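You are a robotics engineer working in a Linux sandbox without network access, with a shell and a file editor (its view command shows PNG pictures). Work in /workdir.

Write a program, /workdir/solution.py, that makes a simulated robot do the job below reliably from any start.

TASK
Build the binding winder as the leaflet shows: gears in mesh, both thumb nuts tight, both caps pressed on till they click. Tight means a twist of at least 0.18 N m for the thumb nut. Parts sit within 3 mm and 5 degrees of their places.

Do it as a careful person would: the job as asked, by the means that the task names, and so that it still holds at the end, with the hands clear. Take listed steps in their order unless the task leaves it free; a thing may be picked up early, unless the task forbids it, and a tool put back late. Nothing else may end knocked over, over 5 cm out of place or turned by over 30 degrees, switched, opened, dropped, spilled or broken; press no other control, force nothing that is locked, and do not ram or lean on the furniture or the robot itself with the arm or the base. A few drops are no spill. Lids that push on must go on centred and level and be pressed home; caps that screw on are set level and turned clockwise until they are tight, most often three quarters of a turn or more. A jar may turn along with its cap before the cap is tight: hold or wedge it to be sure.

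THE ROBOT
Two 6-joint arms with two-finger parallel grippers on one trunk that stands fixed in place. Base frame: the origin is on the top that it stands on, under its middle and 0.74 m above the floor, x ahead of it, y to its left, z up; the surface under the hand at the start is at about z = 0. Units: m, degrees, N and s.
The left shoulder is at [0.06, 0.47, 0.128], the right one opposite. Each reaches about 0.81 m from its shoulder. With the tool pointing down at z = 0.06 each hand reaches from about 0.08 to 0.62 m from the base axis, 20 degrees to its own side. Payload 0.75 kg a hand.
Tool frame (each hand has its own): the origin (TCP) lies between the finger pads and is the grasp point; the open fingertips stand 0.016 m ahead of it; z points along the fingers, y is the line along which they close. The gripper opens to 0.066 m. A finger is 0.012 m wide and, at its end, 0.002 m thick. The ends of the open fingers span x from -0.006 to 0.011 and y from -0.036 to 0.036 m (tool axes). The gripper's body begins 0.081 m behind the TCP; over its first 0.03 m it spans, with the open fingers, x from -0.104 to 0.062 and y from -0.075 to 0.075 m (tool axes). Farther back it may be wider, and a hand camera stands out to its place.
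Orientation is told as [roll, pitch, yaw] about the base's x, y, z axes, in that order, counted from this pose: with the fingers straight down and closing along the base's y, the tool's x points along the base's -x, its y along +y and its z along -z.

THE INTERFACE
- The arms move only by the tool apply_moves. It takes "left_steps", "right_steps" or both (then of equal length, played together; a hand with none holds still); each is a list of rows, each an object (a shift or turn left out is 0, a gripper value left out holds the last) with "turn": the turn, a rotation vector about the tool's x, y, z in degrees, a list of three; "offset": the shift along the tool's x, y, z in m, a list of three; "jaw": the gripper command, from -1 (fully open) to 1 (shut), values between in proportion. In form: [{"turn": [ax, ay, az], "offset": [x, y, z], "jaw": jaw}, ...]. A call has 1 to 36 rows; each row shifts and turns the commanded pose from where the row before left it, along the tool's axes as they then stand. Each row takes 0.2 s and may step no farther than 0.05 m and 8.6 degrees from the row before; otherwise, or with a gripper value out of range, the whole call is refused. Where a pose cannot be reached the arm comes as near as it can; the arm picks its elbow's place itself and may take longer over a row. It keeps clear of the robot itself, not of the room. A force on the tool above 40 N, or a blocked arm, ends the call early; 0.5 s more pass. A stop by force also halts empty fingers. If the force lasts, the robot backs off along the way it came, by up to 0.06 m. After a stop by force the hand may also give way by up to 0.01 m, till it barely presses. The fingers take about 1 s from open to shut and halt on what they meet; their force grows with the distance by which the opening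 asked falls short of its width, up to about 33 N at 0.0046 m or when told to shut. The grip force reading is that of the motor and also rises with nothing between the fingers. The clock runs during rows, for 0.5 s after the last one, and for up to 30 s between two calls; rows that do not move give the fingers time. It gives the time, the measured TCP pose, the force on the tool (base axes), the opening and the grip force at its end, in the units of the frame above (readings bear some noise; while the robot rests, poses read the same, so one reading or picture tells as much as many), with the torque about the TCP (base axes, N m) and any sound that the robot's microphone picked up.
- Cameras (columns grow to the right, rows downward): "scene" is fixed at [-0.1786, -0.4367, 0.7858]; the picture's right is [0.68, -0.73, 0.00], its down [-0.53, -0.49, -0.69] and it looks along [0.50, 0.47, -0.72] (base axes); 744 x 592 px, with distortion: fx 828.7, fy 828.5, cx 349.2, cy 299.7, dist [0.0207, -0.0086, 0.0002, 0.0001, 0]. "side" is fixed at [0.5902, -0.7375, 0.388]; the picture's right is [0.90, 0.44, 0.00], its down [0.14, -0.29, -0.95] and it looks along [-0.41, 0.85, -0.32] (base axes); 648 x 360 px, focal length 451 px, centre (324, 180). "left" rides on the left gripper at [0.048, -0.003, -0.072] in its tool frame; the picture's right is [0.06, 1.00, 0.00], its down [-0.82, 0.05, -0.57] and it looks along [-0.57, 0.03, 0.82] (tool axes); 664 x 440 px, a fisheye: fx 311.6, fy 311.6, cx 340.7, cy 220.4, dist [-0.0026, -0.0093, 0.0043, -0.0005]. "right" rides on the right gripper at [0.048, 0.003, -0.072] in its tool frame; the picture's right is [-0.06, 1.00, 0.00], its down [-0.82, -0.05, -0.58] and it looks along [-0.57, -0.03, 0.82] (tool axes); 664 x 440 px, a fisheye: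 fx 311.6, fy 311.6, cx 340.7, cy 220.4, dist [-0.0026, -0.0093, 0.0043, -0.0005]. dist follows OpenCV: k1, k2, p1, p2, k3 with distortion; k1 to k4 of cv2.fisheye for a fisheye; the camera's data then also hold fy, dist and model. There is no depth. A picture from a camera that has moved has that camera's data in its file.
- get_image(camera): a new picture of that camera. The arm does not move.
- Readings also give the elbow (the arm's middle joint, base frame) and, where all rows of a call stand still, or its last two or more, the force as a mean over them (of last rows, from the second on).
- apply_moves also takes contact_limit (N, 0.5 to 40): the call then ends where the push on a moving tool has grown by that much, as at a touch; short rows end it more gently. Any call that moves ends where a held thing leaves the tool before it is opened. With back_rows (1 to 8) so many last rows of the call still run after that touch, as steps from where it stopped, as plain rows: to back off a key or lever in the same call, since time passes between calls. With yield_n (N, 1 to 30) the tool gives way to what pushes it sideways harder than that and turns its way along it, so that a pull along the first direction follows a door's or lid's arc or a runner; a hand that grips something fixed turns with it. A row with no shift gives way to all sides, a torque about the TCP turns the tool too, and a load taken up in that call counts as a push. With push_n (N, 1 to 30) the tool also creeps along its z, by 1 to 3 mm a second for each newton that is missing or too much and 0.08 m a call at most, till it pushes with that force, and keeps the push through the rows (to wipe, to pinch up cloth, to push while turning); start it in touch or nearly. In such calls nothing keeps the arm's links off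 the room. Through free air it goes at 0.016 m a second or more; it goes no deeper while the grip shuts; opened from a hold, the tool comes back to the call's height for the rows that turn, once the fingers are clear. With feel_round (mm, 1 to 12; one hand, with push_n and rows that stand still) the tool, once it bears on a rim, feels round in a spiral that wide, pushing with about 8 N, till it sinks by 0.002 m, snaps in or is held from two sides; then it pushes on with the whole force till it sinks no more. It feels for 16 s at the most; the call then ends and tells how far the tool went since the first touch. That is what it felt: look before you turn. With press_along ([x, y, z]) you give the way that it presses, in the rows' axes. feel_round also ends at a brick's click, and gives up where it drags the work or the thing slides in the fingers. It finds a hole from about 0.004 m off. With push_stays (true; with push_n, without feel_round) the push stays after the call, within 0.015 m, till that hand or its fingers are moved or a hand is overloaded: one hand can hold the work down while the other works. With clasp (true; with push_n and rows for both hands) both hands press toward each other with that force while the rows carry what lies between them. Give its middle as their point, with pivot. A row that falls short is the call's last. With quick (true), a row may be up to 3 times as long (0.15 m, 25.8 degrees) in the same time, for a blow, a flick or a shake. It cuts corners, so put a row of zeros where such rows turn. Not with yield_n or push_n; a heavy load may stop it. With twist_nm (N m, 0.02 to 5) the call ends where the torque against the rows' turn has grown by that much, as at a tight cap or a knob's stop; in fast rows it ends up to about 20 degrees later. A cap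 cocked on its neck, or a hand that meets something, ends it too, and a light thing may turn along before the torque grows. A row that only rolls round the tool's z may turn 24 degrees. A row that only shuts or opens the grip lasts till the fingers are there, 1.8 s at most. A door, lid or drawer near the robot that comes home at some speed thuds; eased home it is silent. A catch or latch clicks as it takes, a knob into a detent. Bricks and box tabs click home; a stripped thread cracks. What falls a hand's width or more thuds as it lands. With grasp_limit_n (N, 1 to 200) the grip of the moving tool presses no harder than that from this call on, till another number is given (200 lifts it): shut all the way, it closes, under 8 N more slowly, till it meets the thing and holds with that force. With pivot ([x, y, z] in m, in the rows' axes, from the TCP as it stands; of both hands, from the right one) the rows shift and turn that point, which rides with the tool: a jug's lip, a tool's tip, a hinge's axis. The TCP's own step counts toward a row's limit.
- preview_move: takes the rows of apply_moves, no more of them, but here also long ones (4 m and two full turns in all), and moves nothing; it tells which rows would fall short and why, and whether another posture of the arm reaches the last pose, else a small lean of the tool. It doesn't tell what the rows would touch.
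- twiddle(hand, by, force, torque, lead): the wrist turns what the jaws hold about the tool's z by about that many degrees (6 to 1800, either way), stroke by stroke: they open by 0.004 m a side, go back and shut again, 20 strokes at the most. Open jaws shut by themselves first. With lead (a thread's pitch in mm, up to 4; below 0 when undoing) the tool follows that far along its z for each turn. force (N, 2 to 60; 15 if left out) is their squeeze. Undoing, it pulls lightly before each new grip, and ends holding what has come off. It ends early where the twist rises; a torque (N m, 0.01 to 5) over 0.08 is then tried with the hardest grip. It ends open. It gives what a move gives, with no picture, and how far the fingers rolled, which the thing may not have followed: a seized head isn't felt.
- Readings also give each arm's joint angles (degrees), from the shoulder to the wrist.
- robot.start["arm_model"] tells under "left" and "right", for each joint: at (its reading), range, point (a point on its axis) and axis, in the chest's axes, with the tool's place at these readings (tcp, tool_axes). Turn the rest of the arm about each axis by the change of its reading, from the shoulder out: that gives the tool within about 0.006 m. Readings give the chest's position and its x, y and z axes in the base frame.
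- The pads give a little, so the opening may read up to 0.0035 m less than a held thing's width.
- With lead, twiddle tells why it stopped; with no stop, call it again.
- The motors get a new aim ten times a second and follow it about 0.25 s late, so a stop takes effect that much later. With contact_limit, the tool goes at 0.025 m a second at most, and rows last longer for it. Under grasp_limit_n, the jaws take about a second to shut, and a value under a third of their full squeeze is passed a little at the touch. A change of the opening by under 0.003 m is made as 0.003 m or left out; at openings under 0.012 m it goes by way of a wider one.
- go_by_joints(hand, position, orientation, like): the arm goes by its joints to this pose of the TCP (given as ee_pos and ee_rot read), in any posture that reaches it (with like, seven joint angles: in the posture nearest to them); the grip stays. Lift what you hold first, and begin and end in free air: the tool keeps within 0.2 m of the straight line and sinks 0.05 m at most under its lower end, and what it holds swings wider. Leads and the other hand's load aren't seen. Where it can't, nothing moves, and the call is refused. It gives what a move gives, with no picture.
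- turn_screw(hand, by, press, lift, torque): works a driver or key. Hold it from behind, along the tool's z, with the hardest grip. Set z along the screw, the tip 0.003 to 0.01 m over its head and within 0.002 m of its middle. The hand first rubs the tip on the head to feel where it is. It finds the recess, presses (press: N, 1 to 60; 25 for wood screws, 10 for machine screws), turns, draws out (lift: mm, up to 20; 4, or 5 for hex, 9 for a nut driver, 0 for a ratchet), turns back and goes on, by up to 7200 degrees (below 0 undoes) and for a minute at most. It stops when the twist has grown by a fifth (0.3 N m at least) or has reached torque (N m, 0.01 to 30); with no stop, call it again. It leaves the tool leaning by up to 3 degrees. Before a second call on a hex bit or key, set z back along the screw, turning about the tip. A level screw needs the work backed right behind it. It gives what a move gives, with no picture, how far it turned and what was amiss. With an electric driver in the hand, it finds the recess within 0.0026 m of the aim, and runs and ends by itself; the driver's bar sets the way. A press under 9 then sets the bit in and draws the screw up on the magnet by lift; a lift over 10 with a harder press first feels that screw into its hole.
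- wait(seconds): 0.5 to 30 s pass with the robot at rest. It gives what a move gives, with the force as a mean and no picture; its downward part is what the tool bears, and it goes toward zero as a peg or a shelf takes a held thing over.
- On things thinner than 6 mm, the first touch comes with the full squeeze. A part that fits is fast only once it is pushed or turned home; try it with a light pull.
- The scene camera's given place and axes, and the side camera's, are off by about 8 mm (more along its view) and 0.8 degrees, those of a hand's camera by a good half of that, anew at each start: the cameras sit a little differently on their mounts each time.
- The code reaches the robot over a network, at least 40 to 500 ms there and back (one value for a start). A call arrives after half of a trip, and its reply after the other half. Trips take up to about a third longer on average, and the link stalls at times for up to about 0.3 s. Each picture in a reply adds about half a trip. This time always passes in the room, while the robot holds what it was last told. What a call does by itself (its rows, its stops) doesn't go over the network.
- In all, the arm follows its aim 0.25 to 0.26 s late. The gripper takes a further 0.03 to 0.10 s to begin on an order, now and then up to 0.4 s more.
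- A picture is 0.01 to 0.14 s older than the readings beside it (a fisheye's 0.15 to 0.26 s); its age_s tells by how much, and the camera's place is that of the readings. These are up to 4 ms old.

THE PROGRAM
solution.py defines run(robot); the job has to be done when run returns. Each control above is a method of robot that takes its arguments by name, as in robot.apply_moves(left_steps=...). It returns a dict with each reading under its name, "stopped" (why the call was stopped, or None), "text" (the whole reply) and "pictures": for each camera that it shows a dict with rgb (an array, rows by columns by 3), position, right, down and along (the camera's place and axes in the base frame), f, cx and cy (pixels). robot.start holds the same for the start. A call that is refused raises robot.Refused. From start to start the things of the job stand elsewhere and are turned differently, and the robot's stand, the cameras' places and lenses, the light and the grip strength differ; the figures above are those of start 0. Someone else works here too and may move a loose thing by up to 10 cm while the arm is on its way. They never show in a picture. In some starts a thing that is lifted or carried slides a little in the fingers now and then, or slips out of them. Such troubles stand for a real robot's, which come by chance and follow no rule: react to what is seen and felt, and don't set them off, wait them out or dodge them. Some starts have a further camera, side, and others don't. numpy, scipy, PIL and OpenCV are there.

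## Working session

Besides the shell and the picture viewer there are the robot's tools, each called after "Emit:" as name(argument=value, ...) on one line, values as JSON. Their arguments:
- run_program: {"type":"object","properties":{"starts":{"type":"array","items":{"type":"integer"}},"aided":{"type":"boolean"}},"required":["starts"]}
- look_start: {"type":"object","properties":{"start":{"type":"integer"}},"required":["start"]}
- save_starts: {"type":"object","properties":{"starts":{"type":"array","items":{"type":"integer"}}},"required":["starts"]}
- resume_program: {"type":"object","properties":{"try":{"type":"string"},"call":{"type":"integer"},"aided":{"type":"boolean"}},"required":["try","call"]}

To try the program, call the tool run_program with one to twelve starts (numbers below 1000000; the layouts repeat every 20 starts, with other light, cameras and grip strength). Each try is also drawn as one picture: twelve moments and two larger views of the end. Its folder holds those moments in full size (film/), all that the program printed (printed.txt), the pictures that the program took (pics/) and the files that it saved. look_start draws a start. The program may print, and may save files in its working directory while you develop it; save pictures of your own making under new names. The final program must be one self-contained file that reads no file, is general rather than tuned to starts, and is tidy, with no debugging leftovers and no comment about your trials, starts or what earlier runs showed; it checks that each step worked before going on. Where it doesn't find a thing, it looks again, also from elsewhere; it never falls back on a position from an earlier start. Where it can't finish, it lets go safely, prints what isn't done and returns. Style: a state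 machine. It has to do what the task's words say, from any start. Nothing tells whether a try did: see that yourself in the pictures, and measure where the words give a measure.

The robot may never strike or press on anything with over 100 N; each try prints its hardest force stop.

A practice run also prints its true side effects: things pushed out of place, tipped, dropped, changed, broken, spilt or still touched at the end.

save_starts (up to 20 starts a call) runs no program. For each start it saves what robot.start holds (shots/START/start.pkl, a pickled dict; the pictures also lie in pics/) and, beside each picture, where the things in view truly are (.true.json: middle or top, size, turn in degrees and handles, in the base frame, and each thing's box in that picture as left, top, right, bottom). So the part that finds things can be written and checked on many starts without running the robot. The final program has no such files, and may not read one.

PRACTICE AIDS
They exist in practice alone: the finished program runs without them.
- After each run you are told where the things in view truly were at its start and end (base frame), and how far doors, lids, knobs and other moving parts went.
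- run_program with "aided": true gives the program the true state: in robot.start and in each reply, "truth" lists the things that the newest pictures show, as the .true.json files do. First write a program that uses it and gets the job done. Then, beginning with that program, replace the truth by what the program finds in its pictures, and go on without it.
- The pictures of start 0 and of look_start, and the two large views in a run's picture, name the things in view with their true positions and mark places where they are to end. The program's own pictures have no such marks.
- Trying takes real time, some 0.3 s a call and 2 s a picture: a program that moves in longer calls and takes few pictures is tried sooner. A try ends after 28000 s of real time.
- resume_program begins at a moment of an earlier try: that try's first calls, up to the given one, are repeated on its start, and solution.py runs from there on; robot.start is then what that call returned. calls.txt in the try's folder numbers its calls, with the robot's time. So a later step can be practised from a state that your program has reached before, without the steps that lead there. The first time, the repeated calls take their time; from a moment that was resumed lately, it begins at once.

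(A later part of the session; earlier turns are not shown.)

```bash
cd /workdir && ls src && wc -l src/*.py && cat build.sh && cat final.py
```

```text
10_geometry.py
20_shapes.py
30_view.py
40_parts.py
50_kinematics.py
55_arm.py
60_scene.py
65_kit.py
67_search.py
70_plan.py
80_skills.py
90_job.py
   172 src/10_geometry.py
   190 src/20_shapes.py
   182 src/30_view.py
   100 src/40_parts.py
   114 src/50_kinematics.py
   245 src/55_arm.py
   226 src/60_scene.py
   220 src/65_kit.py
   252 src/67_search.py
   160 src/70_plan.py
   311 src/80_skills.py
   230 src/90_job.py
  2402 total
#!/bin/bash
# usage: build.sh [extra dev files...]
cd /workdir; cat src/*.py "$@" > solution.py; python3 -m py_compile solution.py && wc -l solution.py
"writes the program without its debugging lines to the file given"
import glob,sys,re
s=''.join(open(f).read() for f in sorted(glob.glob('/workdir/src/*.py')))
s='\n'.join(l for l in s.split('\n') if 'say(' not in l)
s=re.sub(r'\n{4,}','\n\n\n',s)
s=re.sub(r'\n{3,}(?= )','\n\n',s)
s=re.sub(r'(?<!\n)\n{1,2}(# -{60,})',r'\n\n\n\1',s)
open(sys.argv[1],'w').write(s.rstrip()+'\n')
```

```bash
cd /workdir && cat src/80_skills.py
```

```text
# ---------------------------------------------------------------- skills

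def hand_at(x, y, z, yaw=0, lean=0):
    return upright((x, y, z), yaw * DEG) @ spin(Y, lean * DEG) @ pose(FINGERS_DOWN)


class Worker:
    """Looks at, takes, carries and fits the parts with two arms, one at a time."""
    PARKING = {"left": hand_at(0.39, 0.36, 0.19, -15), "right": hand_at(0.39, -0.34, 0.19, 15)}
    STROKE, LANE = 160 * DEG, 84 * MM
    SNUG, TIGHT = 0.1, (0.25, 0.25, 0.23, 0.21, 0.21) + (0.19,) * 7

    def __init__(self, robot, parts):
        self.parts = parts
        self.scene = Scene(parts)
        self.finder = Finder(self.scene)
        self.arms = [Arm(robot, side) for side in self.PARKING]
        self.planner = Planner(self.scene, self.arms)

    # ------------------------------------------------------------ getting about

    def look(self, arm):
        """Takes a picture, and brings the arm's calibration and the winder's pose up to date."""
        view = arm.picture()
        if self.scene.orient(arm, view) or len(arm.calibration.sightings) > 3:
            self.scene.track_base(view)
            for part in self.parts:
                if part.carrier is self.scene.base:
                    self.finder.follow_turn(part, view)
        return view

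    def park(self, arm):
        goal = self.PARKING[arm.side]
        if norm((arm.tool - goal)[:3, 3]) > 50 * MM:
            arm.go(self.planner.way(arm, goal, arm.gap))

    def make_room(self, arm):
        for other in self.arms:
            if other is not arm:
                self.park(other)

    def travel(self, arm, goal, gap=None):
        self.make_room(arm)
        arm.go(self.planner.way(arm, goal, max(gap or 0, arm.gap)), gap=gap)

    def rise(self, arm, height):
        """Goes straight up, as far as the arm can."""
        arm.move(arm.raised(arm.tool[None], arm.tool[2, 3] + height)[0], pace=10 * MM)

    def back_off(self, arm):
        """After a setback: forgets a load that is gone, lets go of whatever is fixed, and gains height."""
        arm.pause()
        if isinstance(arm.load, Cap) and arm.clicked:
            arm.load.fastened = True
            self.let_go(arm, self.scene.base)
        if arm.load and not arm.holds():
            arm.load.forget()
            arm.load.dropped = True
            arm.load = None
        if arm.holds() and not arm.load:
            arm.grip(arm.gap + 12 * MM)
        if self.scene.mapped and arm.tool[2, 3] < 0.14:
            self.rise(arm, 35 * MM)

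    # ------------------------------------------------------------ taking and leaving

    def spot_again(self, arm, part, reach):
        view, was = self.look(arm), part.pose
        if not self.finder.follow(part, view, reach) or norm((part.pose - was)[:3, 3]) > 5 * MM:
            raise Trouble(f"the {part.name} is not where it was")

    @staticmethod
    def close_on(arm, part):
        arm.grip(0)
        say("grip", arm.gap / MM) if arm.load or not isinstance(part, Nut) else 0
        if abs(arm.gap - part.width + MM) > 3.5 * MM:
            arm.grip(part.opening())
            raise Trouble(f"the fingers did not get the {part.name}")

    def take(self, arm, part, grasp):
        above = shift(footing(part.pose)[:, 2] @ part.pose[:3, :3] * part.headroom()) @ grasp
        self.travel(arm, part.pose @ above, part.opening())
        self.spot_again(arm, part, 9 * MM)
        arm.go(np.vstack([arm.line(arm.tool, part.pose @ above, 5 * MM),
                          arm.line(part.pose @ above, part.pose @ grasp, 10 * MM)]))
        self.spot_again(arm, part, 3 * MM)
        arm.settle(part.pose @ grasp, sideways=1.3 * MM, upward=MM, twist=1.5 * DEG, run_up=0)
        self.close_on(arm, part)
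        part.put(part.pose, arm)
        arm.load, arm.clicked = part, False
        arm.move(shift(UP * 12 * MM) @ arm.tool, pace=5 * MM)
        self.finder.vote(part, [self.check_load(arm)])

    def check_load(self, arm):
        """Sees how the part lies in the fingers now."""
        part = arm.load
        if not arm.holds():
            raise Trouble(f"the {part.name} has slipped out of the {arm.side} hand")
        view = self.look(arm)
        if not self.finder.follow_held(part, view):
            raise Trouble(f"the {part.name} has shifted in the {arm.side} hand")
        return view

    def let_go(self, arm, carrier=None):
        part, arm.load = arm.load, None
        part.put(part.pose, carrier)
        arm.relax()
        arm.grip(arm.gap + 15 * MM)
        self.rise(arm, part.headroom())

    def lower(self, arm, goal, most):
        """Lets the load down to a pose in stages, and bears on it with up to `most` newtons where it sticks."""
        part, force = arm.load, 0
        while force <= most and not arm.clicked:
            left = part.pose[2, 3] - goal[2, 3]
            if left < 0.6 * MM:
                break
            if force:
                arm.bear(part.local[:3, 3], force)
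            else:
                arm.move(shift(UP * max(left - 7 * MM, 0)) @ goal @ inv(part.local), pace=3 * MM, free=False)
            say("  lower", left / MM, force, (part.pose - goal)[:3, 3] / MM, np.array(arm.reply[arm.side + "_wrist_force"]))
            force = 0 if part.pose[2, 3] - goal[2, 3] < left - 3 * MM else force + 4

    def put_down(self, arm, place):
        part = arm.load
        self.travel(arm, shift(UP * 25 * MM) @ place @ inv(part.local))
        self.finder.follow_held(part, self.look(arm))
        self.lower(arm, shift(-UP * MM) @ place, 4)
        self.let_go(arm)
        if tilt_of(place) < DEG:
            part.put(upright((*part.pose[:2, 3], place[2, 3]), yaw_of(part.pose)))

    def drag(self, plate):
        """Hooks the shut fingers into the plate and pulls it to a lane beside the base, or else along that lane.
        The hook has play, and the plate's middle follows it only in part."""
        arm, tool = self.planner.hook(plate)
        base, hole = self.scene.base.pose, apply(tool, FINGERTIP)
        aside = apply(inv(base), plate.pose[:3, 3])[0]
        short = self.LANE - abs(aside)
        pull = unit(hole - plate.pose[:3, 3]) * 35 * MM
        if short > 2 * MM:
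            pull = base[:3, 0] * np.sign(aside) * min(12 * MM + 1.2 * short, 55 * MM)
        pull[2] = BOARD.height + 4 * MM - hole[2]
        self.travel(arm, shift(UP * plate.headroom()) @ tool, 0)
        self.spot_again(arm, plate, 3 * MM)
        arm.settle(shift(UP * 10 * MM) @ tool, sideways=1.3 * MM, twist=5 * DEG)
        arm.sink(FINGERTIP, 10 * MM, free=False)
        say("drag", hole / MM, pull / MM, apply(arm.tool, FINGERTIP) / MM)
        arm.move(shift(pull) @ tool, pace=3 * MM, free=False)
        say("dragged", apply(arm.tool, FINGERTIP) / MM, np.array(arm.reply[arm.side + "_wrist_force"]))
        self.rise(arm, plate.headroom())
        return arm

    # ------------------------------------------------------------ fitting

    def inspect(self, gear):
        """Looks from close above at how a seated gear's square is turned."""
        arm, tool = self.planner.from_above(gear)
        self.travel(arm, shift(UP * gear.headroom()) @ tool, WIDE_OPEN)
        view = self.look(arm)
        self.finder.vote(gear, [view])
        self.finder.follow_turn(gear, view)
        say("inspect", yaw_of(gear.pose) / DEG)
        return arm

    def above_seat(self, part, height, offset=np.eye(4)):
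        return shift(UP * height) @ part.nearest_seat(self.scene.base) @ offset

    def aim_at_pin(self, arm, gate, offset):
        """Holds the part just above the tip of its pin."""
        part = arm.load
        arm.move(self.above_seat(part, gate + 4 * MM) @ inv(part.local), pace=4 * MM)
        self.check_load(arm)
        if self.scene.base_lost:
            raise Trouble("the base is not where it was")
        foot = part.local[:3, 3]
        goal = shift(-3 * MM * arm.sinking_way(foot)) @ self.above_seat(part, gate, offset)
        arm.settle(goal @ inv(part.local), foot, sideways=part.aim, twist=part.twist)
        say("aimed", self.seat_error(part))

    def aim_at_teeth(self, arm, gate, offset):
        """Turns a gear on its axle, just above its mate's teeth."""
        part = arm.load
        self.lower(arm, self.above_seat(part, gate + 5 * MM), 4)
        arm.move(self.above_seat(part, gate + 3 * MM, offset) @ inv(part.local), pace=2 * MM, free=False)
        say("meshing", self.seat_error(part))

    def slips_over(self, arm, gate, offset):
        """Sinks the part and, unless it has strayed, leans on it lightly; tells whether it has gone past the gate."""
        part, base = arm.load, self.scene.base
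        foot = part.local[:3, 3]

        def past():
            return arm.clicked or part.height(base) < gate - 2.4 * MM
        arm.sink(foot, part.height(base) - gate + 3 * MM, free=False)
        for force in (3, 6):
            astray = norm((part.pose - self.above_seat(part, gate, offset))[:2, 3]) > 1.1 * MM
            if past() or astray and part.height(base) > gate - 0.8 * MM:
                break
            say("  bear", self.seat_error(part)[3:])
            arm.bear(foot, force)
        say("gate", gate / MM, self.seat_error(part), "PASS" if past() and part.over_seat(base) else "MISS")
        return arm.clicked or past() and part.over_seat(base)

    def mount(self, arm):
        """Brings the load to its seat, or as far down as it goes without being screwed."""
        part, base = arm.load, self.scene.base
        seat = self.planner.best_goal(arm, part, inv(part.local), part.seats(base))[0]
        if seat is None:
            raise Trouble(f"the {part.name} cannot be fitted with this grasp")
        self.travel(arm, shift(UP * (part.gates[0] + 18 * MM)) @ seat @ inv(part.local))
        self.check_load(arm)
        for number, gate in enumerate(part.gates):
            for offset in part.offsets(number):
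                (self.aim_at_teeth if number else self.aim_at_pin)(arm, gate, offset)
                if self.slips_over(arm, gate, offset):
                    break
            else:
                raise Trouble(f"the {part.name} does not slip onto its place")
        self.lower(arm, self.above_seat(part, part.rest), part.push)
        say("seated", self.seat_error(part), arm.clicked)
        if isinstance(part, Crank):
            self.point_crank(arm)
        part.fastened = arm.clicked and isinstance(part, Cap)
        if not part.fastened:
            arm.relax()
            self.finder.follow_held(part, self.look(arm))
            if not part.over_seat(base) or part.height(base) > max(part.rest, 0) + 3.5 * MM:
                raise Trouble(f"the {part.name} does not go down")

    def point_crank(self, arm):
        """Turns the seated crank, and the gears with it, to point as in the leaflet."""
        crank = arm.load
        off = wrap(crank.heading - yaw_of(inv(self.scene.base.pose) @ crank.pose))
        if abs(off) > 2 * DEG and crank.height(self.scene.base) < 3 * MM:
            arm.move(crank.pose @ spin(UP, off) @ inv(crank.local), free=False)
            crank.mate.put(crank.mate.pose @ spin(UP, off), self.scene.base)

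    def seat_error(self, part): return nudge_of(inv(part.nearest_seat(self.scene.base)) @ part.pose) / spreads(1, 1)  # say(

    # ------------------------------------------------------------ fastening

    def grip_nut(self, arm, nut):
        """Takes a nut on its stud at a height that suits all of its travel."""
        self.look(arm)
        if self.scene.base_lost:
            raise Trouble("the base is not where it was")
        place = apply(self.scene.base.pose, nut.seat + UP * (nut.rest + 2 * MM))
        tool = upright(place, yaw_of(arm.tool @ pose(FINGERS_DOWN))) @ pose(FINGERS_DOWN) @ shift(-nut.pinch)
        arm.settle(tool, nut.pinch, sideways=0.8 * MM, upward=MM, twist=5 * DEG)
        self.close_on(arm, nut)

    def run_down(self, arm, nut):
        """Gives the nut one long, quick stroke; tells whether it has come to be snug."""
        arm.roll(-self.STROKE - arm.rolled, 23 * DEG)
        self.grip_nut(arm, nut)
        arm.bear(nut.pinch, 4)
        begun = arm.rolled
        snug = arm.roll(self.STROKE - begun, 15 * DEG, twist_nm=self.SNUG)
        say("stroke", (arm.rolled - begun) / DEG, arm.twist * 100, arm.gap / MM, snug, (apply(arm.tool, nut.pinch) - apply(self.scene.base.pose, nut.seat)) / MM)
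        nut.screw(arm.rolled - begun, self.scene.base)
        return snug

    def prove(self, arm, nut, twist, start):
        """Turns the nut slowly from this roll of the wrist on; counts the signs that it has borne this twist."""
        arm.roll(start - arm.rolled, 23 * DEG)
        self.grip_nut(arm, nut)
        arm.bear(nut.pinch, 1)
        stopped = arm.roll(36 * DEG, 1.5 * DEG, twist_nm=twist)
        say("slow", (arm.rolled - start) / DEG, arm.twist * 100, arm.gap / MM, stopped)
        if stopped:
            arm.roll(5 * DEG, DEG)
            say("final", (arm.rolled - start) / DEG, arm.twist * 100)
        return stopped + (arm.twist > twist)

    def tighten(self, nut):
        """Runs a nut down until it is snug, then turns it slowly until it has twice borne a twist that makes it tight.
        Fingers that slip on its knurl try again elsewhere on it, and for less."""
        arm, tool = self.planner.from_above(nut)
        self.travel(arm, shift(UP * (nut.rest + 30 * MM)) @ tool, nut.opening())
        snug, twists, proofs = False, list(self.TIGHT), 0
        for stroke in range(24):
            if snug:
                proofs += self.prove(arm, nut, twists.pop(0), -(stroke % 3) * 12 * DEG)
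                nut.fastened, snug = proofs > 1, proofs or len(twists) % 2
            else:
                snug = self.run_down(arm, nut)
            arm.relax()
            arm.grip(nut.opening())
            if nut.fastened or not twists:
                break
        self.rise(arm, nut.headroom())
        return arm

    def press(self, cap):
        """Pushes a cap that sits on its peg home with the shut fingers."""
        arm, tool = self.planner.from_above(cap)
        top = cap.height(self.scene.base) + cap.solid.height - cap.tips
        self.travel(arm, shift(UP * (top + 20 * MM)) @ tool, 0)
        arm.settle(shift(UP * (top + 3 * MM)) @ tool, sideways=MM, twist=5 * DEG)
        arm.clicked = False
        arm.sink(FINGERTIP, 4 * MM, free=False)
        for force in range(4, cap.push + 1, 4):
            if not arm.clicked:
                arm.bear(FINGERTIP, force)
        cap.fastened = arm.clicked
        self.rise(arm, 45 * MM)
        return arm
```

```bash
cd /workdir && cat src/90_job.py src/65_kit.py
```

```text
# ---------------------------------------------------------------- the job

class Job:
    """A state machine: each state is a method that does its step and returns the next state."""
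    VIEWPOINTS = {"left": ((0.28, 0.08, 0.19, 0, 0), (0.42, 0.2, 0.16, 10, 10), (0.40, 0.40, 0.16, -30, 15),
                           (0.22, 0.36, 0.15, 0, 35), (0.2, 0.16, 0.17, -20, 25)),
                  "right": ((0.28, -0.05, 0.19, 0, 0), (0.42, -0.1, 0.16, -10, 10), (0.42, -0.27, 0.16, 30, 15),
                            (0.22, -0.24, 0.15, 0, 30), (0.21, -0.04, 0.16, 20, 25))}
    PATIENCE = 8

    def __init__(self, robot):
        self.robot = robot
        self.mishaps = Trouble, robot.Refused, ArithmeticError, LookupError, ValueError
        self.parts = kit()
        self.worker = Worker(robot, self.parts)
        self.scene, self.finder, self.planner = self.worker.scene, self.worker.finder, self.worker.planner
        self.arm = self.worker.arms[0]
        self.part = self.move = None
        self.setbacks = self.misfits = self.picks = 0

    def run(self):
        state = self.survey
        while state:
            say("==", state.__name__, self.part and self.part.name, self.arm.reply["clock"])
            try:
                state = state()
            except self.mishaps as trouble:
                print(f"{state.__name__}: {trouble}")
                say("TROUBLE", trouble, "" if isinstance(trouble, Trouble) else traceback.format_exc())
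                self.setbacks += 1
                state = self.recover if self.setbacks <= self.PATIENCE else self.finish

    def viewpoints(self, turned=0, place=None):
        """Arms with poses from which their cameras cover the board and the table round it, or else one place."""
        close = place is not None and [(place[0], place[1] + aside, 0.15, 0, 10) for aside in (-0.03, 0.03)]
        return [(arm, hand_at(x, y, z + abs(turned) / 2000, yaw + turned, lean)) for arm in self.worker.arms
                for x, y, z, yaw, lean in close or self.VIEWPOINTS[arm.side] if not arm.load]

    def views_from(self, viewpoints):
        for arm, tool in viewpoints:
            try:
                self.worker.travel(arm, tool, WIDE_OPEN)
            except Stopped:
                raise
            except Trouble as trouble:
                say("no view", trouble)
                continue
            self.arm = arm
            view = self.worker.look(arm)
            if view.oriented:
                yield view

    def survey(self):
        """Finds the board, the base and the parts, and calibrates both arms on the way."""
        arms = self.worker.arms
        for arm in arms:
            arm.find_mount(self.robot.start["pictures"][arm.side])
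        views = list(self.views_from(self.viewpoints(15 * self.setbacks * (-1) ** self.setbacks)))
        if min(len(arm.calibration.sightings) for arm in arms) < 3:
            raise Trouble("the board and the base were not seen well enough")
        self.scene.complete(arms, views)
        self.finder.vote(self.scene.base, views)
        for part in self.parts:
            self.finder.find(part, views, views)
        return self.choose

    def choose(self):
        """Takes up the next part in the leaflet's order, once all parts have been found."""
        self.setbacks = self.picks = 0
        self.planner.shunned = []
        self.part = next((part for part in self.parts if part.pose is None), None)
        if self.part:
            return self.search
        plate, nuts = self.parts[3], [part for part in self.parts if isinstance(part, Nut)]
        if not plate.done:
            self.scene.sticks.put(plate.pose if self.scene.sticks.pose is None else self.scene.sticks.pose)
            places = sorted((nut.pose for nut in nuts), key=lambda T: (inv(self.scene.base.pose) @ T)[1, 3])
            for nut, place in zip(nuts, places):
                nut.put(place)
        self.part = next((part for part in self.parts if not part.done), None)
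        return self.prepare if self.part else self.finish

    def search_round(self, near, turned):
        """Viewpoints for a search: first close above a place, then ever farther from it."""
        handy = min(self.worker.arms, key=lambda arm: norm(arm.chain.points[1] - near) - 0.1 * (arm is self.arm))

        def detour(pair):
            return norm(pair[1][:2, 3] - near[:2]) + 0.08 * (pair[0] is not handy)
        close = [pair for pair in self.viewpoints(turned, near) if pair[0] is handy]
        return close + sorted(self.viewpoints(turned), key=detour)

    def search(self):
        """Looks for the part, and for the base if that has gone, first near where they were."""
        part, held = self.part, self.part.carrier in self.worker.arms
        if not held:
            part.forget()
        near = (self.scene.base.pose if held or part.last_seen is None else part.last_seen)[:3, 3]
        views = []
        for turned in (0, 40, -40):
            part.dropped |= turned != 0
            for view in self.views_from(self.search_round(near, turned)):
                views.append(view)
                if not held:
                    self.finder.find(part, views, [view], 0.52 if turned < 0 else 0.6)
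                found = held or part.pose is not None and len(self.finder.showing(views, part.pose)) > 1
                if found and not self.scene.base_lost:
                    return self.mount if held else self.check if part.over_seat(self.scene.base) else self.resume
        self.setbacks += 2
        raise Trouble(f"the {'base' if self.scene.base_lost else part.name} was not found")

    def resume(self):
        turn_has_come = all(part.done for part in self.parts[:self.parts.index(self.part)])
        return self.prepare if turn_has_come and all(part.pose is not None for part in self.parts) else self.choose

    def prepare(self):
        """A reel or a crank in the hand hides the square that it goes on, so the square is looked at first."""
        if isinstance(self.part, Reel):
            self.arm = self.worker.inspect(self.part.mate)
        return self.plan

    def plan(self):
        part = self.part
        self.picks += 1
        if self.picks > 2 * self.PATIENCE:
            return self.finish
        self.move = self.planner.righting(part) if fallen(part.pose) else self.planner.route(part)
        if self.move is None:
            return self.make_way
        move = self.move; say(move.arm.side, move.to_seat, "lean", np.degrees(np.arccos(-move.grasp[2, 2])), "at", part.pose[:3, 3] / MM, tilt_of(part.pose) / DEG, "yaw", yaw_of(part.pose @ move.grasp @ pose(FINGERS_DOWN)) / DEG, yaw_of(move.goal @ move.grasp @ pose(FINGERS_DOWN)) / DEG)
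        return self.pick

    def make_way(self):
        """The fingers cannot get round the part where it lies. The plate can be dragged; others get another look."""
        if not isinstance(self.part, Plate):
            raise Trouble(f"found no way to take the {self.part.name}")
        self.arm = self.worker.drag(self.part)
        return self.search

    def pick(self):
        self.arm, self.misfits = self.move.arm, 0
        self.planner.shunned.append((self.arm, self.part.pose @ self.move.grasp))
        self.worker.take(self.arm, self.part, self.move.grasp)
        self.planner.shunned.pop()
        return self.mount if self.move.to_seat else self.turn_over if fallen(self.part.pose) else self.hand_over

    def turn_over(self):
        self.worker.put_down(self.arm, self.move.goal)
        return self.search

    def hand_over(self):
        """Leaves the part where it can be taken better."""
        arm, part = self.arm, self.part
        goals = self.move.goal @ spin(UP, span(90, 15) * DEG)
        goal = self.planner.best_goal(arm, part, inv(part.local), goals[np.argsort(np.abs(span(90, 15)))][:3])[0]
        self.worker.put_down(arm, self.planner.nearby_spot(arm) if goal is None else goal)
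        return self.plan

    def put_aside(self):
        self.planner.shunned.append((self.arm, self.move.goal @ self.move.grasp))
        self.worker.put_down(self.arm, self.planner.nearby_spot(self.arm))
        return self.search

    def mount(self):
        self.arm = self.part.carrier
        self.misfits += 1
        self.worker.mount(self.arm)
        self.worker.let_go(self.arm, self.scene.base)
        return self.check

    def check(self):
        """Sees how the part sits on its pin."""
        part, base = self.part, self.scene.base
        if norm((self.arm.tool - part.pose)[:2, 3]) > 60 * MM:
            self.arm, tool = self.planner.from_above(part)
            self.worker.travel(self.arm, shift(UP * (part.height(base) + part.headroom())) @ tool)
        if not self.finder.follow_seated(part, self.worker.look(self.arm)):
            raise Trouble(f"the {part.name} is not on its pin")
        height, tilt = part.height(base), tilt_of(part.pose)
        say("check", self.worker.seat_error(part), part.fastened)
        if height < 2.5 * MM and tilt < 3 * DEG and (part.fastened or not part.needs_fastening):
            part.put(base.pose @ upright(part.seat, yaw_of(inv(base.pose) @ part.pose)), base)
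            part.done = True
            return self.choose
        if part.needs_fastening and height < part.gates[0] - 1.5 * MM:
            return self.fasten
        self.setbacks += 1
        return self.plan if self.setbacks <= self.PATIENCE else self.finish

    def fasten(self):
        self.setbacks += 1
        if self.setbacks > self.PATIENCE:
            return self.finish
        part = self.part
        part.fastened = False
        self.arm = (self.worker.tighten if isinstance(part, Nut) else self.worker.press)(part)
        if part.fastened:
            part.put(self.scene.base.pose @ shift(part.seat), self.scene.base)
        return self.check

    def recover(self):
        """Gets the hands clear of the work and goes on from how things stand."""
        for arm in self.worker.arms:
            self.worker.back_off(arm)
        if not self.scene.mapped:
            return self.survey
        if self.part.carrier not in self.worker.arms or self.scene.base_lost:
            return self.search
        self.arm = self.part.carrier
        return self.mount if self.misfits < 2 and self.move.to_seat else self.put_aside

    def finish(self):
        """Puts down what is still held, takes the hands away and tells what is not done."""
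        for arm in self.worker.arms:
            for step in (self.worker.back_off, self.put_away, self.worker.park):
                try:
                    step(arm)
                except self.mishaps as trouble:
                    print(f"finish: {trouble}")
        left = [part.name for part in self.parts if not part.done]
        print("Not done: " + ", ".join(left) if left else "The winder is built.")

    def put_away(self, arm):
        if arm.load:
            self.worker.put_down(arm, self.planner.nearby_spot(arm))


def run(robot):
    Job(robot).run()


# ---------------------------------------------------------------- the parts and where they belong

class Tumble(typing.NamedTuple):
    """How a part can fall over, in degrees and mm: the tilts at which it then lies, the yaws towards which it can tip,
    the point at which the fingers take it to turn it back, and its width there."""
    tilts: tuple = ()
    ways: tuple = range(0, 360, 45)
    grip: tuple = (0, 0, 0)
    width: float = 0.0


class Part(Thing):
    """A piece of the kit; its dimensions are given in mm.

    paint, mark: its colour, and the circle that it is spotted by (y, z, radius, radius of the paint)
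    seat: its place along and above the base
    width, tips: how wide it is where the fingers take it, and how high their tips then are
    gates: the heights above the seat at which it has to slip over something
    mate: the gear that it meshes with or sits on"""
    trial_yaws = near_yaws = (0,)
    grasp_yaws = np.arange(0, 360, 15)
    leans = (0, 15, -15, 25, -25, 35, -35)
    pinch = FINGERTIP
    aim, twist, sway, swing = 0.5 * MM, 3 * DEG, 0.4, 4
    raised, close_up = (0,), None
    rest, push, needs_fastening = 0.0, 8, False

    def __init__(self, name, solid, paint, mark, seat, width, tips, gates, mate=None, tumble=Tumble()):
        super().__init__(name, solid)
        self.paint, self.mark, self.mark_radii = paint, np.array([0, *mark[:2]]) * MM, np.array(mark[2:]) * MM
        self.seat = np.array([0, *seat]) * MM
        self.girth, self.tips, self.gates = width * MM, tips * MM, np.array(gates) * MM
        self.mate, self.tumble = mate, tumble
        self.fastened = self.done = self.dropped = False

    @property
    def width(self):
        return self.tumble.width * MM if fallen(self.pose) else self.girth

    def yaws(self, base):
        """The yaws, counted from the base's, at which it fits."""
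        return np.arange(0, 360, 15) * DEG

    def seats(self, base):
        return base.pose @ upright(self.seat, self.yaws(base))

    def nearest_seat(self, base):
        seats = self.seats(base)
        return seats[np.argmin(np.abs(yaw_of(inv(seats) @ self.pose)))]

    def height(self, base):
        return self.pose[2, 3] - base.pose[2, 3] - self.seat[2]

    def stops(self):
        """The heights above its seat at which it can come to rest on its pin."""
        return {0.0, abs(self.rest), *self.gates}

    def over_seat(self, base):
        return not fallen(self.pose) and norm(apply(inv(base.pose), self.pose[:3, 3])[:2] - self.seat[:2]) < 3 * MM

    def grasps(self, leans):
        """Poses of the tool in the part's frame, and how far each leans."""
        yaw, lean = lattice(self.grasp_yaws, leans).T * DEG
        height = self.tips + 5.5 * MM * np.abs(np.sin(lean))
        return upright(height[:, None] * UP, yaw) @ spin(Y, lean) @ pose(FINGERS_DOWN) @ shift(-self.pinch), lean

    def pivots(self):
        """Frames about whose y axes it tips over; the fingers close along them to turn it back."""
        return upright(np.array(self.tumble.grip) * MM, np.array(self.tumble.ways) * DEG)

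    def lying(self, pivot, tilt):
        """Its pose on level ground at the origin when it is tipped about a pivot."""
        return self.grounded(spin(Y, tilt) @ inv(pivot))

    def grounded(self, T):
        return shift(-UP * apply(T, self.solid.rims)[:, 2].min()) @ T

    def lies(self):
        return [self.lying(pivot, tilt * DEG) for tilt in self.tumble.tilts for pivot in self.pivots()[:2]]

    @staticmethod
    def pivot_grasps(pivot, tilt):
        """Poses of the tool that point about down when the part is tipped by this much, and how far each leans then."""
        yaw, lean = lattice((0, 180), span(30, 5)).T * DEG
        return pivot @ spin(Y, lean - tilt) @ spin(UP, yaw) @ pose(FINGERS_DOWN) @ shift(UP * MM - FINGERTIP), lean

    def opening(self):
        return min(self.width + 14 * MM, WIDE_OPEN)

    def headroom(self):
        """How far above the grasp the open fingers are clear of it."""
        return max(self.solid.height - self.tips + 12 * MM, 45 * MM)

    def offsets(self, gate):
        """Where to aim, try after try, when it catches at a gate."""
        return [np.eye(4)] * 2 + [upright(apply(spin(UP, 2.4 * k), X * (0.7 + 0.12 * k) * MM)) for k in range(8)]


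class Gear(Part):
    twist, sway = 0.6 * DEG, 2

    def __init__(self, *args, **kw):
        super().__init__(*args, **kw)
        self.pitch = self.solid.prisms[0].pitch
        self.trial_yaws = self.near_yaws = self.pitch * np.array([0, 1, -1]) / 3
        if isinstance(self.solid.prisms[2], Block):
            self.lookalikes, self.telltale = np.arange(0, 89 * DEG, self.pitch), Solid(*self.solid.prisms[2:4])

    def yaws(self, base):
        if self.mate is None:
            return np.arange(4) * np.pi / 2
        ahead = wrap(yaw_of(inv(base.pose) @ self.mate.pose) - np.pi / 2, self.mate.pitch) / self.mate.pitch
        return -np.pi / 2 + self.pitch * (np.arange(round(2 * np.pi / self.pitch)) + 0.5 - ahead)

    def offsets(self, gate):
        return spin(UP, self.pitch * np.array([0, 0, 1, -1, 2, -2, 3, -3, 4]) / 8) if gate else super().offsets(gate)


class Plate(Part):
    trial_yaws = np.arange(0, 360, 3) * DEG
    grasp_yaws = (90, 270)
    leans = (0, 10, -10, 20, -20)
    twist, sway = 0.2 * DEG, 2
    raised = (12 * MM, 0)

    def __init__(self, *args):
        super().__init__(*args)
        self.lookalikes, self.telltale = (0, np.pi), Solid(PLATE.prisms[3])

    def yaws(self, base):
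        return np.zeros(1)

    def grasps(self, leans):
        """With the fingertips below its foot, so that it can slide without falling. Those above it count as leaning."""
        grasps, leans = super().grasps(leans)
        return np.concatenate([grasps, shift(UP * 7 * MM) @ grasps]), np.r_[leans, np.hypot(leans, 30 * DEG)]

    def hooks(self):
        """Poses of the tool with its fingertips in a large hole or, if it leans steeply, behind its upper edge."""
        places = apply(self.pose, np.outer((1, -1), Y * self.mark) + UP * 3 * MM)
        if tilt_of(self.pose) > 35 * DEG:
            places = apply(self.pose, lattice((20 * np.sign(self.pose[2, 0]),), span(90, 30), (-5,)) * MM)
        turns = yaw_of(self.pose) + np.array(self.grasp_yaws) * DEG
        return np.concatenate([upright(place, turns) for place in places]) @ pose(FINGERS_DOWN) @ shift(-FINGERTIP)


class Puck(Part):
    """A round part whose two ends look alike but for the hole in its foot. From close up its rounded rim is a blur, and
    its outline hardly tells how it tilts."""
    swing = 0.4

    def __init__(self, *args):
        super().__init__(*args)
        width, height = self.girth / MM, self.solid.height / MM
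        self.close_up = Solid(Disc(width, 0, height, count=60, fillet=self.solid.prisms[0].fillet / MM, rims="Tbs"))
        self.tumble = Tumble((90,), grip=(0, 0, height / 2), width=width)


class Nut(Puck):
    pinch = FINGERTIP * UP
    rest, push, needs_fastening = 5.8 * MM, 4, True

    def stops(self):
        return {*np.linspace(0, self.rest, 4), *self.gates}

    def screw(self, angle, base):
        """Notes how far down the thread this turn has taken it."""
        self.put(shift(-UP * np.clip(self.height(base), 0, abs(angle) / (2 * np.pi) * MM)) @ self.pose, base)


class Reel(Part):
    trial_yaws = np.arange(-45, 45, 10) * DEG
    twist, sway = 0.8 * DEG, 2

    def yaws(self, base):
        return yaw_of(inv(base.pose) @ self.mate.pose) + np.arange(4) * np.pi / 2

    def offsets(self, gate):
        return spin(UP, np.array([0, 0, 0, 0, 4, -4, 8, -8, 0, 0]) * DEG) @ super().offsets(gate)


class Crank(Reel):
    trial_yaws = np.arange(0, 360, 8) * DEG
    heading = -np.pi / 2

    def yaws(self, base):
        yaws = super().yaws(base)
        return yaws[[np.argmax(np.cos(yaws - self.heading))]]

    def grasps(self, leans):
        """Only those that keep the hand clear of its arm and its knob."""
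        grasps, leans = super().grasps(leans)
        hands = [apply(shift(UP * up * MM) @ grasps, hand_points(self.opening())) for up in range(0, 36, 6)]
        clear = self.solid.distance(np.array(hands)).min((0, 2)) > 4.5 * MM
        return grasps[clear], leans[clear]


class Cap(Puck):
    aim = 0.3 * MM
    rest, push, needs_fastening = -2 * MM, 24, True


def kit():
    """The parts in the leaflet's order."""
    large = Gear("large gear", LARGE_GEAR, "red", (0, 10, 35.5, 26), (-51.5, 18), 19.6, 13.5, (22.2,))
    middle = Gear("middle gear", MIDDLE_GEAR, "white", (0, 10, 23.5, 16), (9, 18), 20, 13, (28.2, 10), large,
                  Tumble((90, 180), np.arange(11.25, 360, 45), (0, 0, 5), 52.5))
    small = Gear("small gear", SMALL_GEAR, "yellow", (0, 10, 17.5, 12), (51.5, 18), 19.6, 13.5, (22.2, 10), middle,
                 Tumble((107.5,), range(15, 360, 30), (0, 0, 21), 19.6))
    return [large, middle, small,
            Plate("bridge plate", PLATE, "white", (51.5, 8.2, 10.8, 15), (0, 40.1), 40, -5, (18,)),
            *(Nut("thumb nut", NUT, "yellow", (0, 15.5, 12.9, 8), (y, 48.3), 25.9, 4, (9.8,)) for y in STUDS),
            Reel("reel", REEL, "white", (0, 23.7, 28, 18), (51.5, 49.3), 56.1, 15, (24,), small,
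                 Tumble((90,), grip=(0, 0, 11.8), width=53.5)),
            Crank("crank", CRANK, "black", (0, 13.4, 12.8, 9.5), (-51.5, 49.5), 25.7, 3.5, (13.8,), large,
                  Tumble((90,), (85, -85), (43.9, 0, 22), 17.8)),
            Cap("crank cap", CRANK_CAP, "black", (0, 12.8, 9.3, 5), (-51.5, 63.3), 18.6, 3.5, (6.9,), large),
            Cap("reel cap", REEL_CAP, "green", (0, 12.9, 13.8, 8), (51.5, 73.3), 27.7, 3.5, (6.9,), small)]
```

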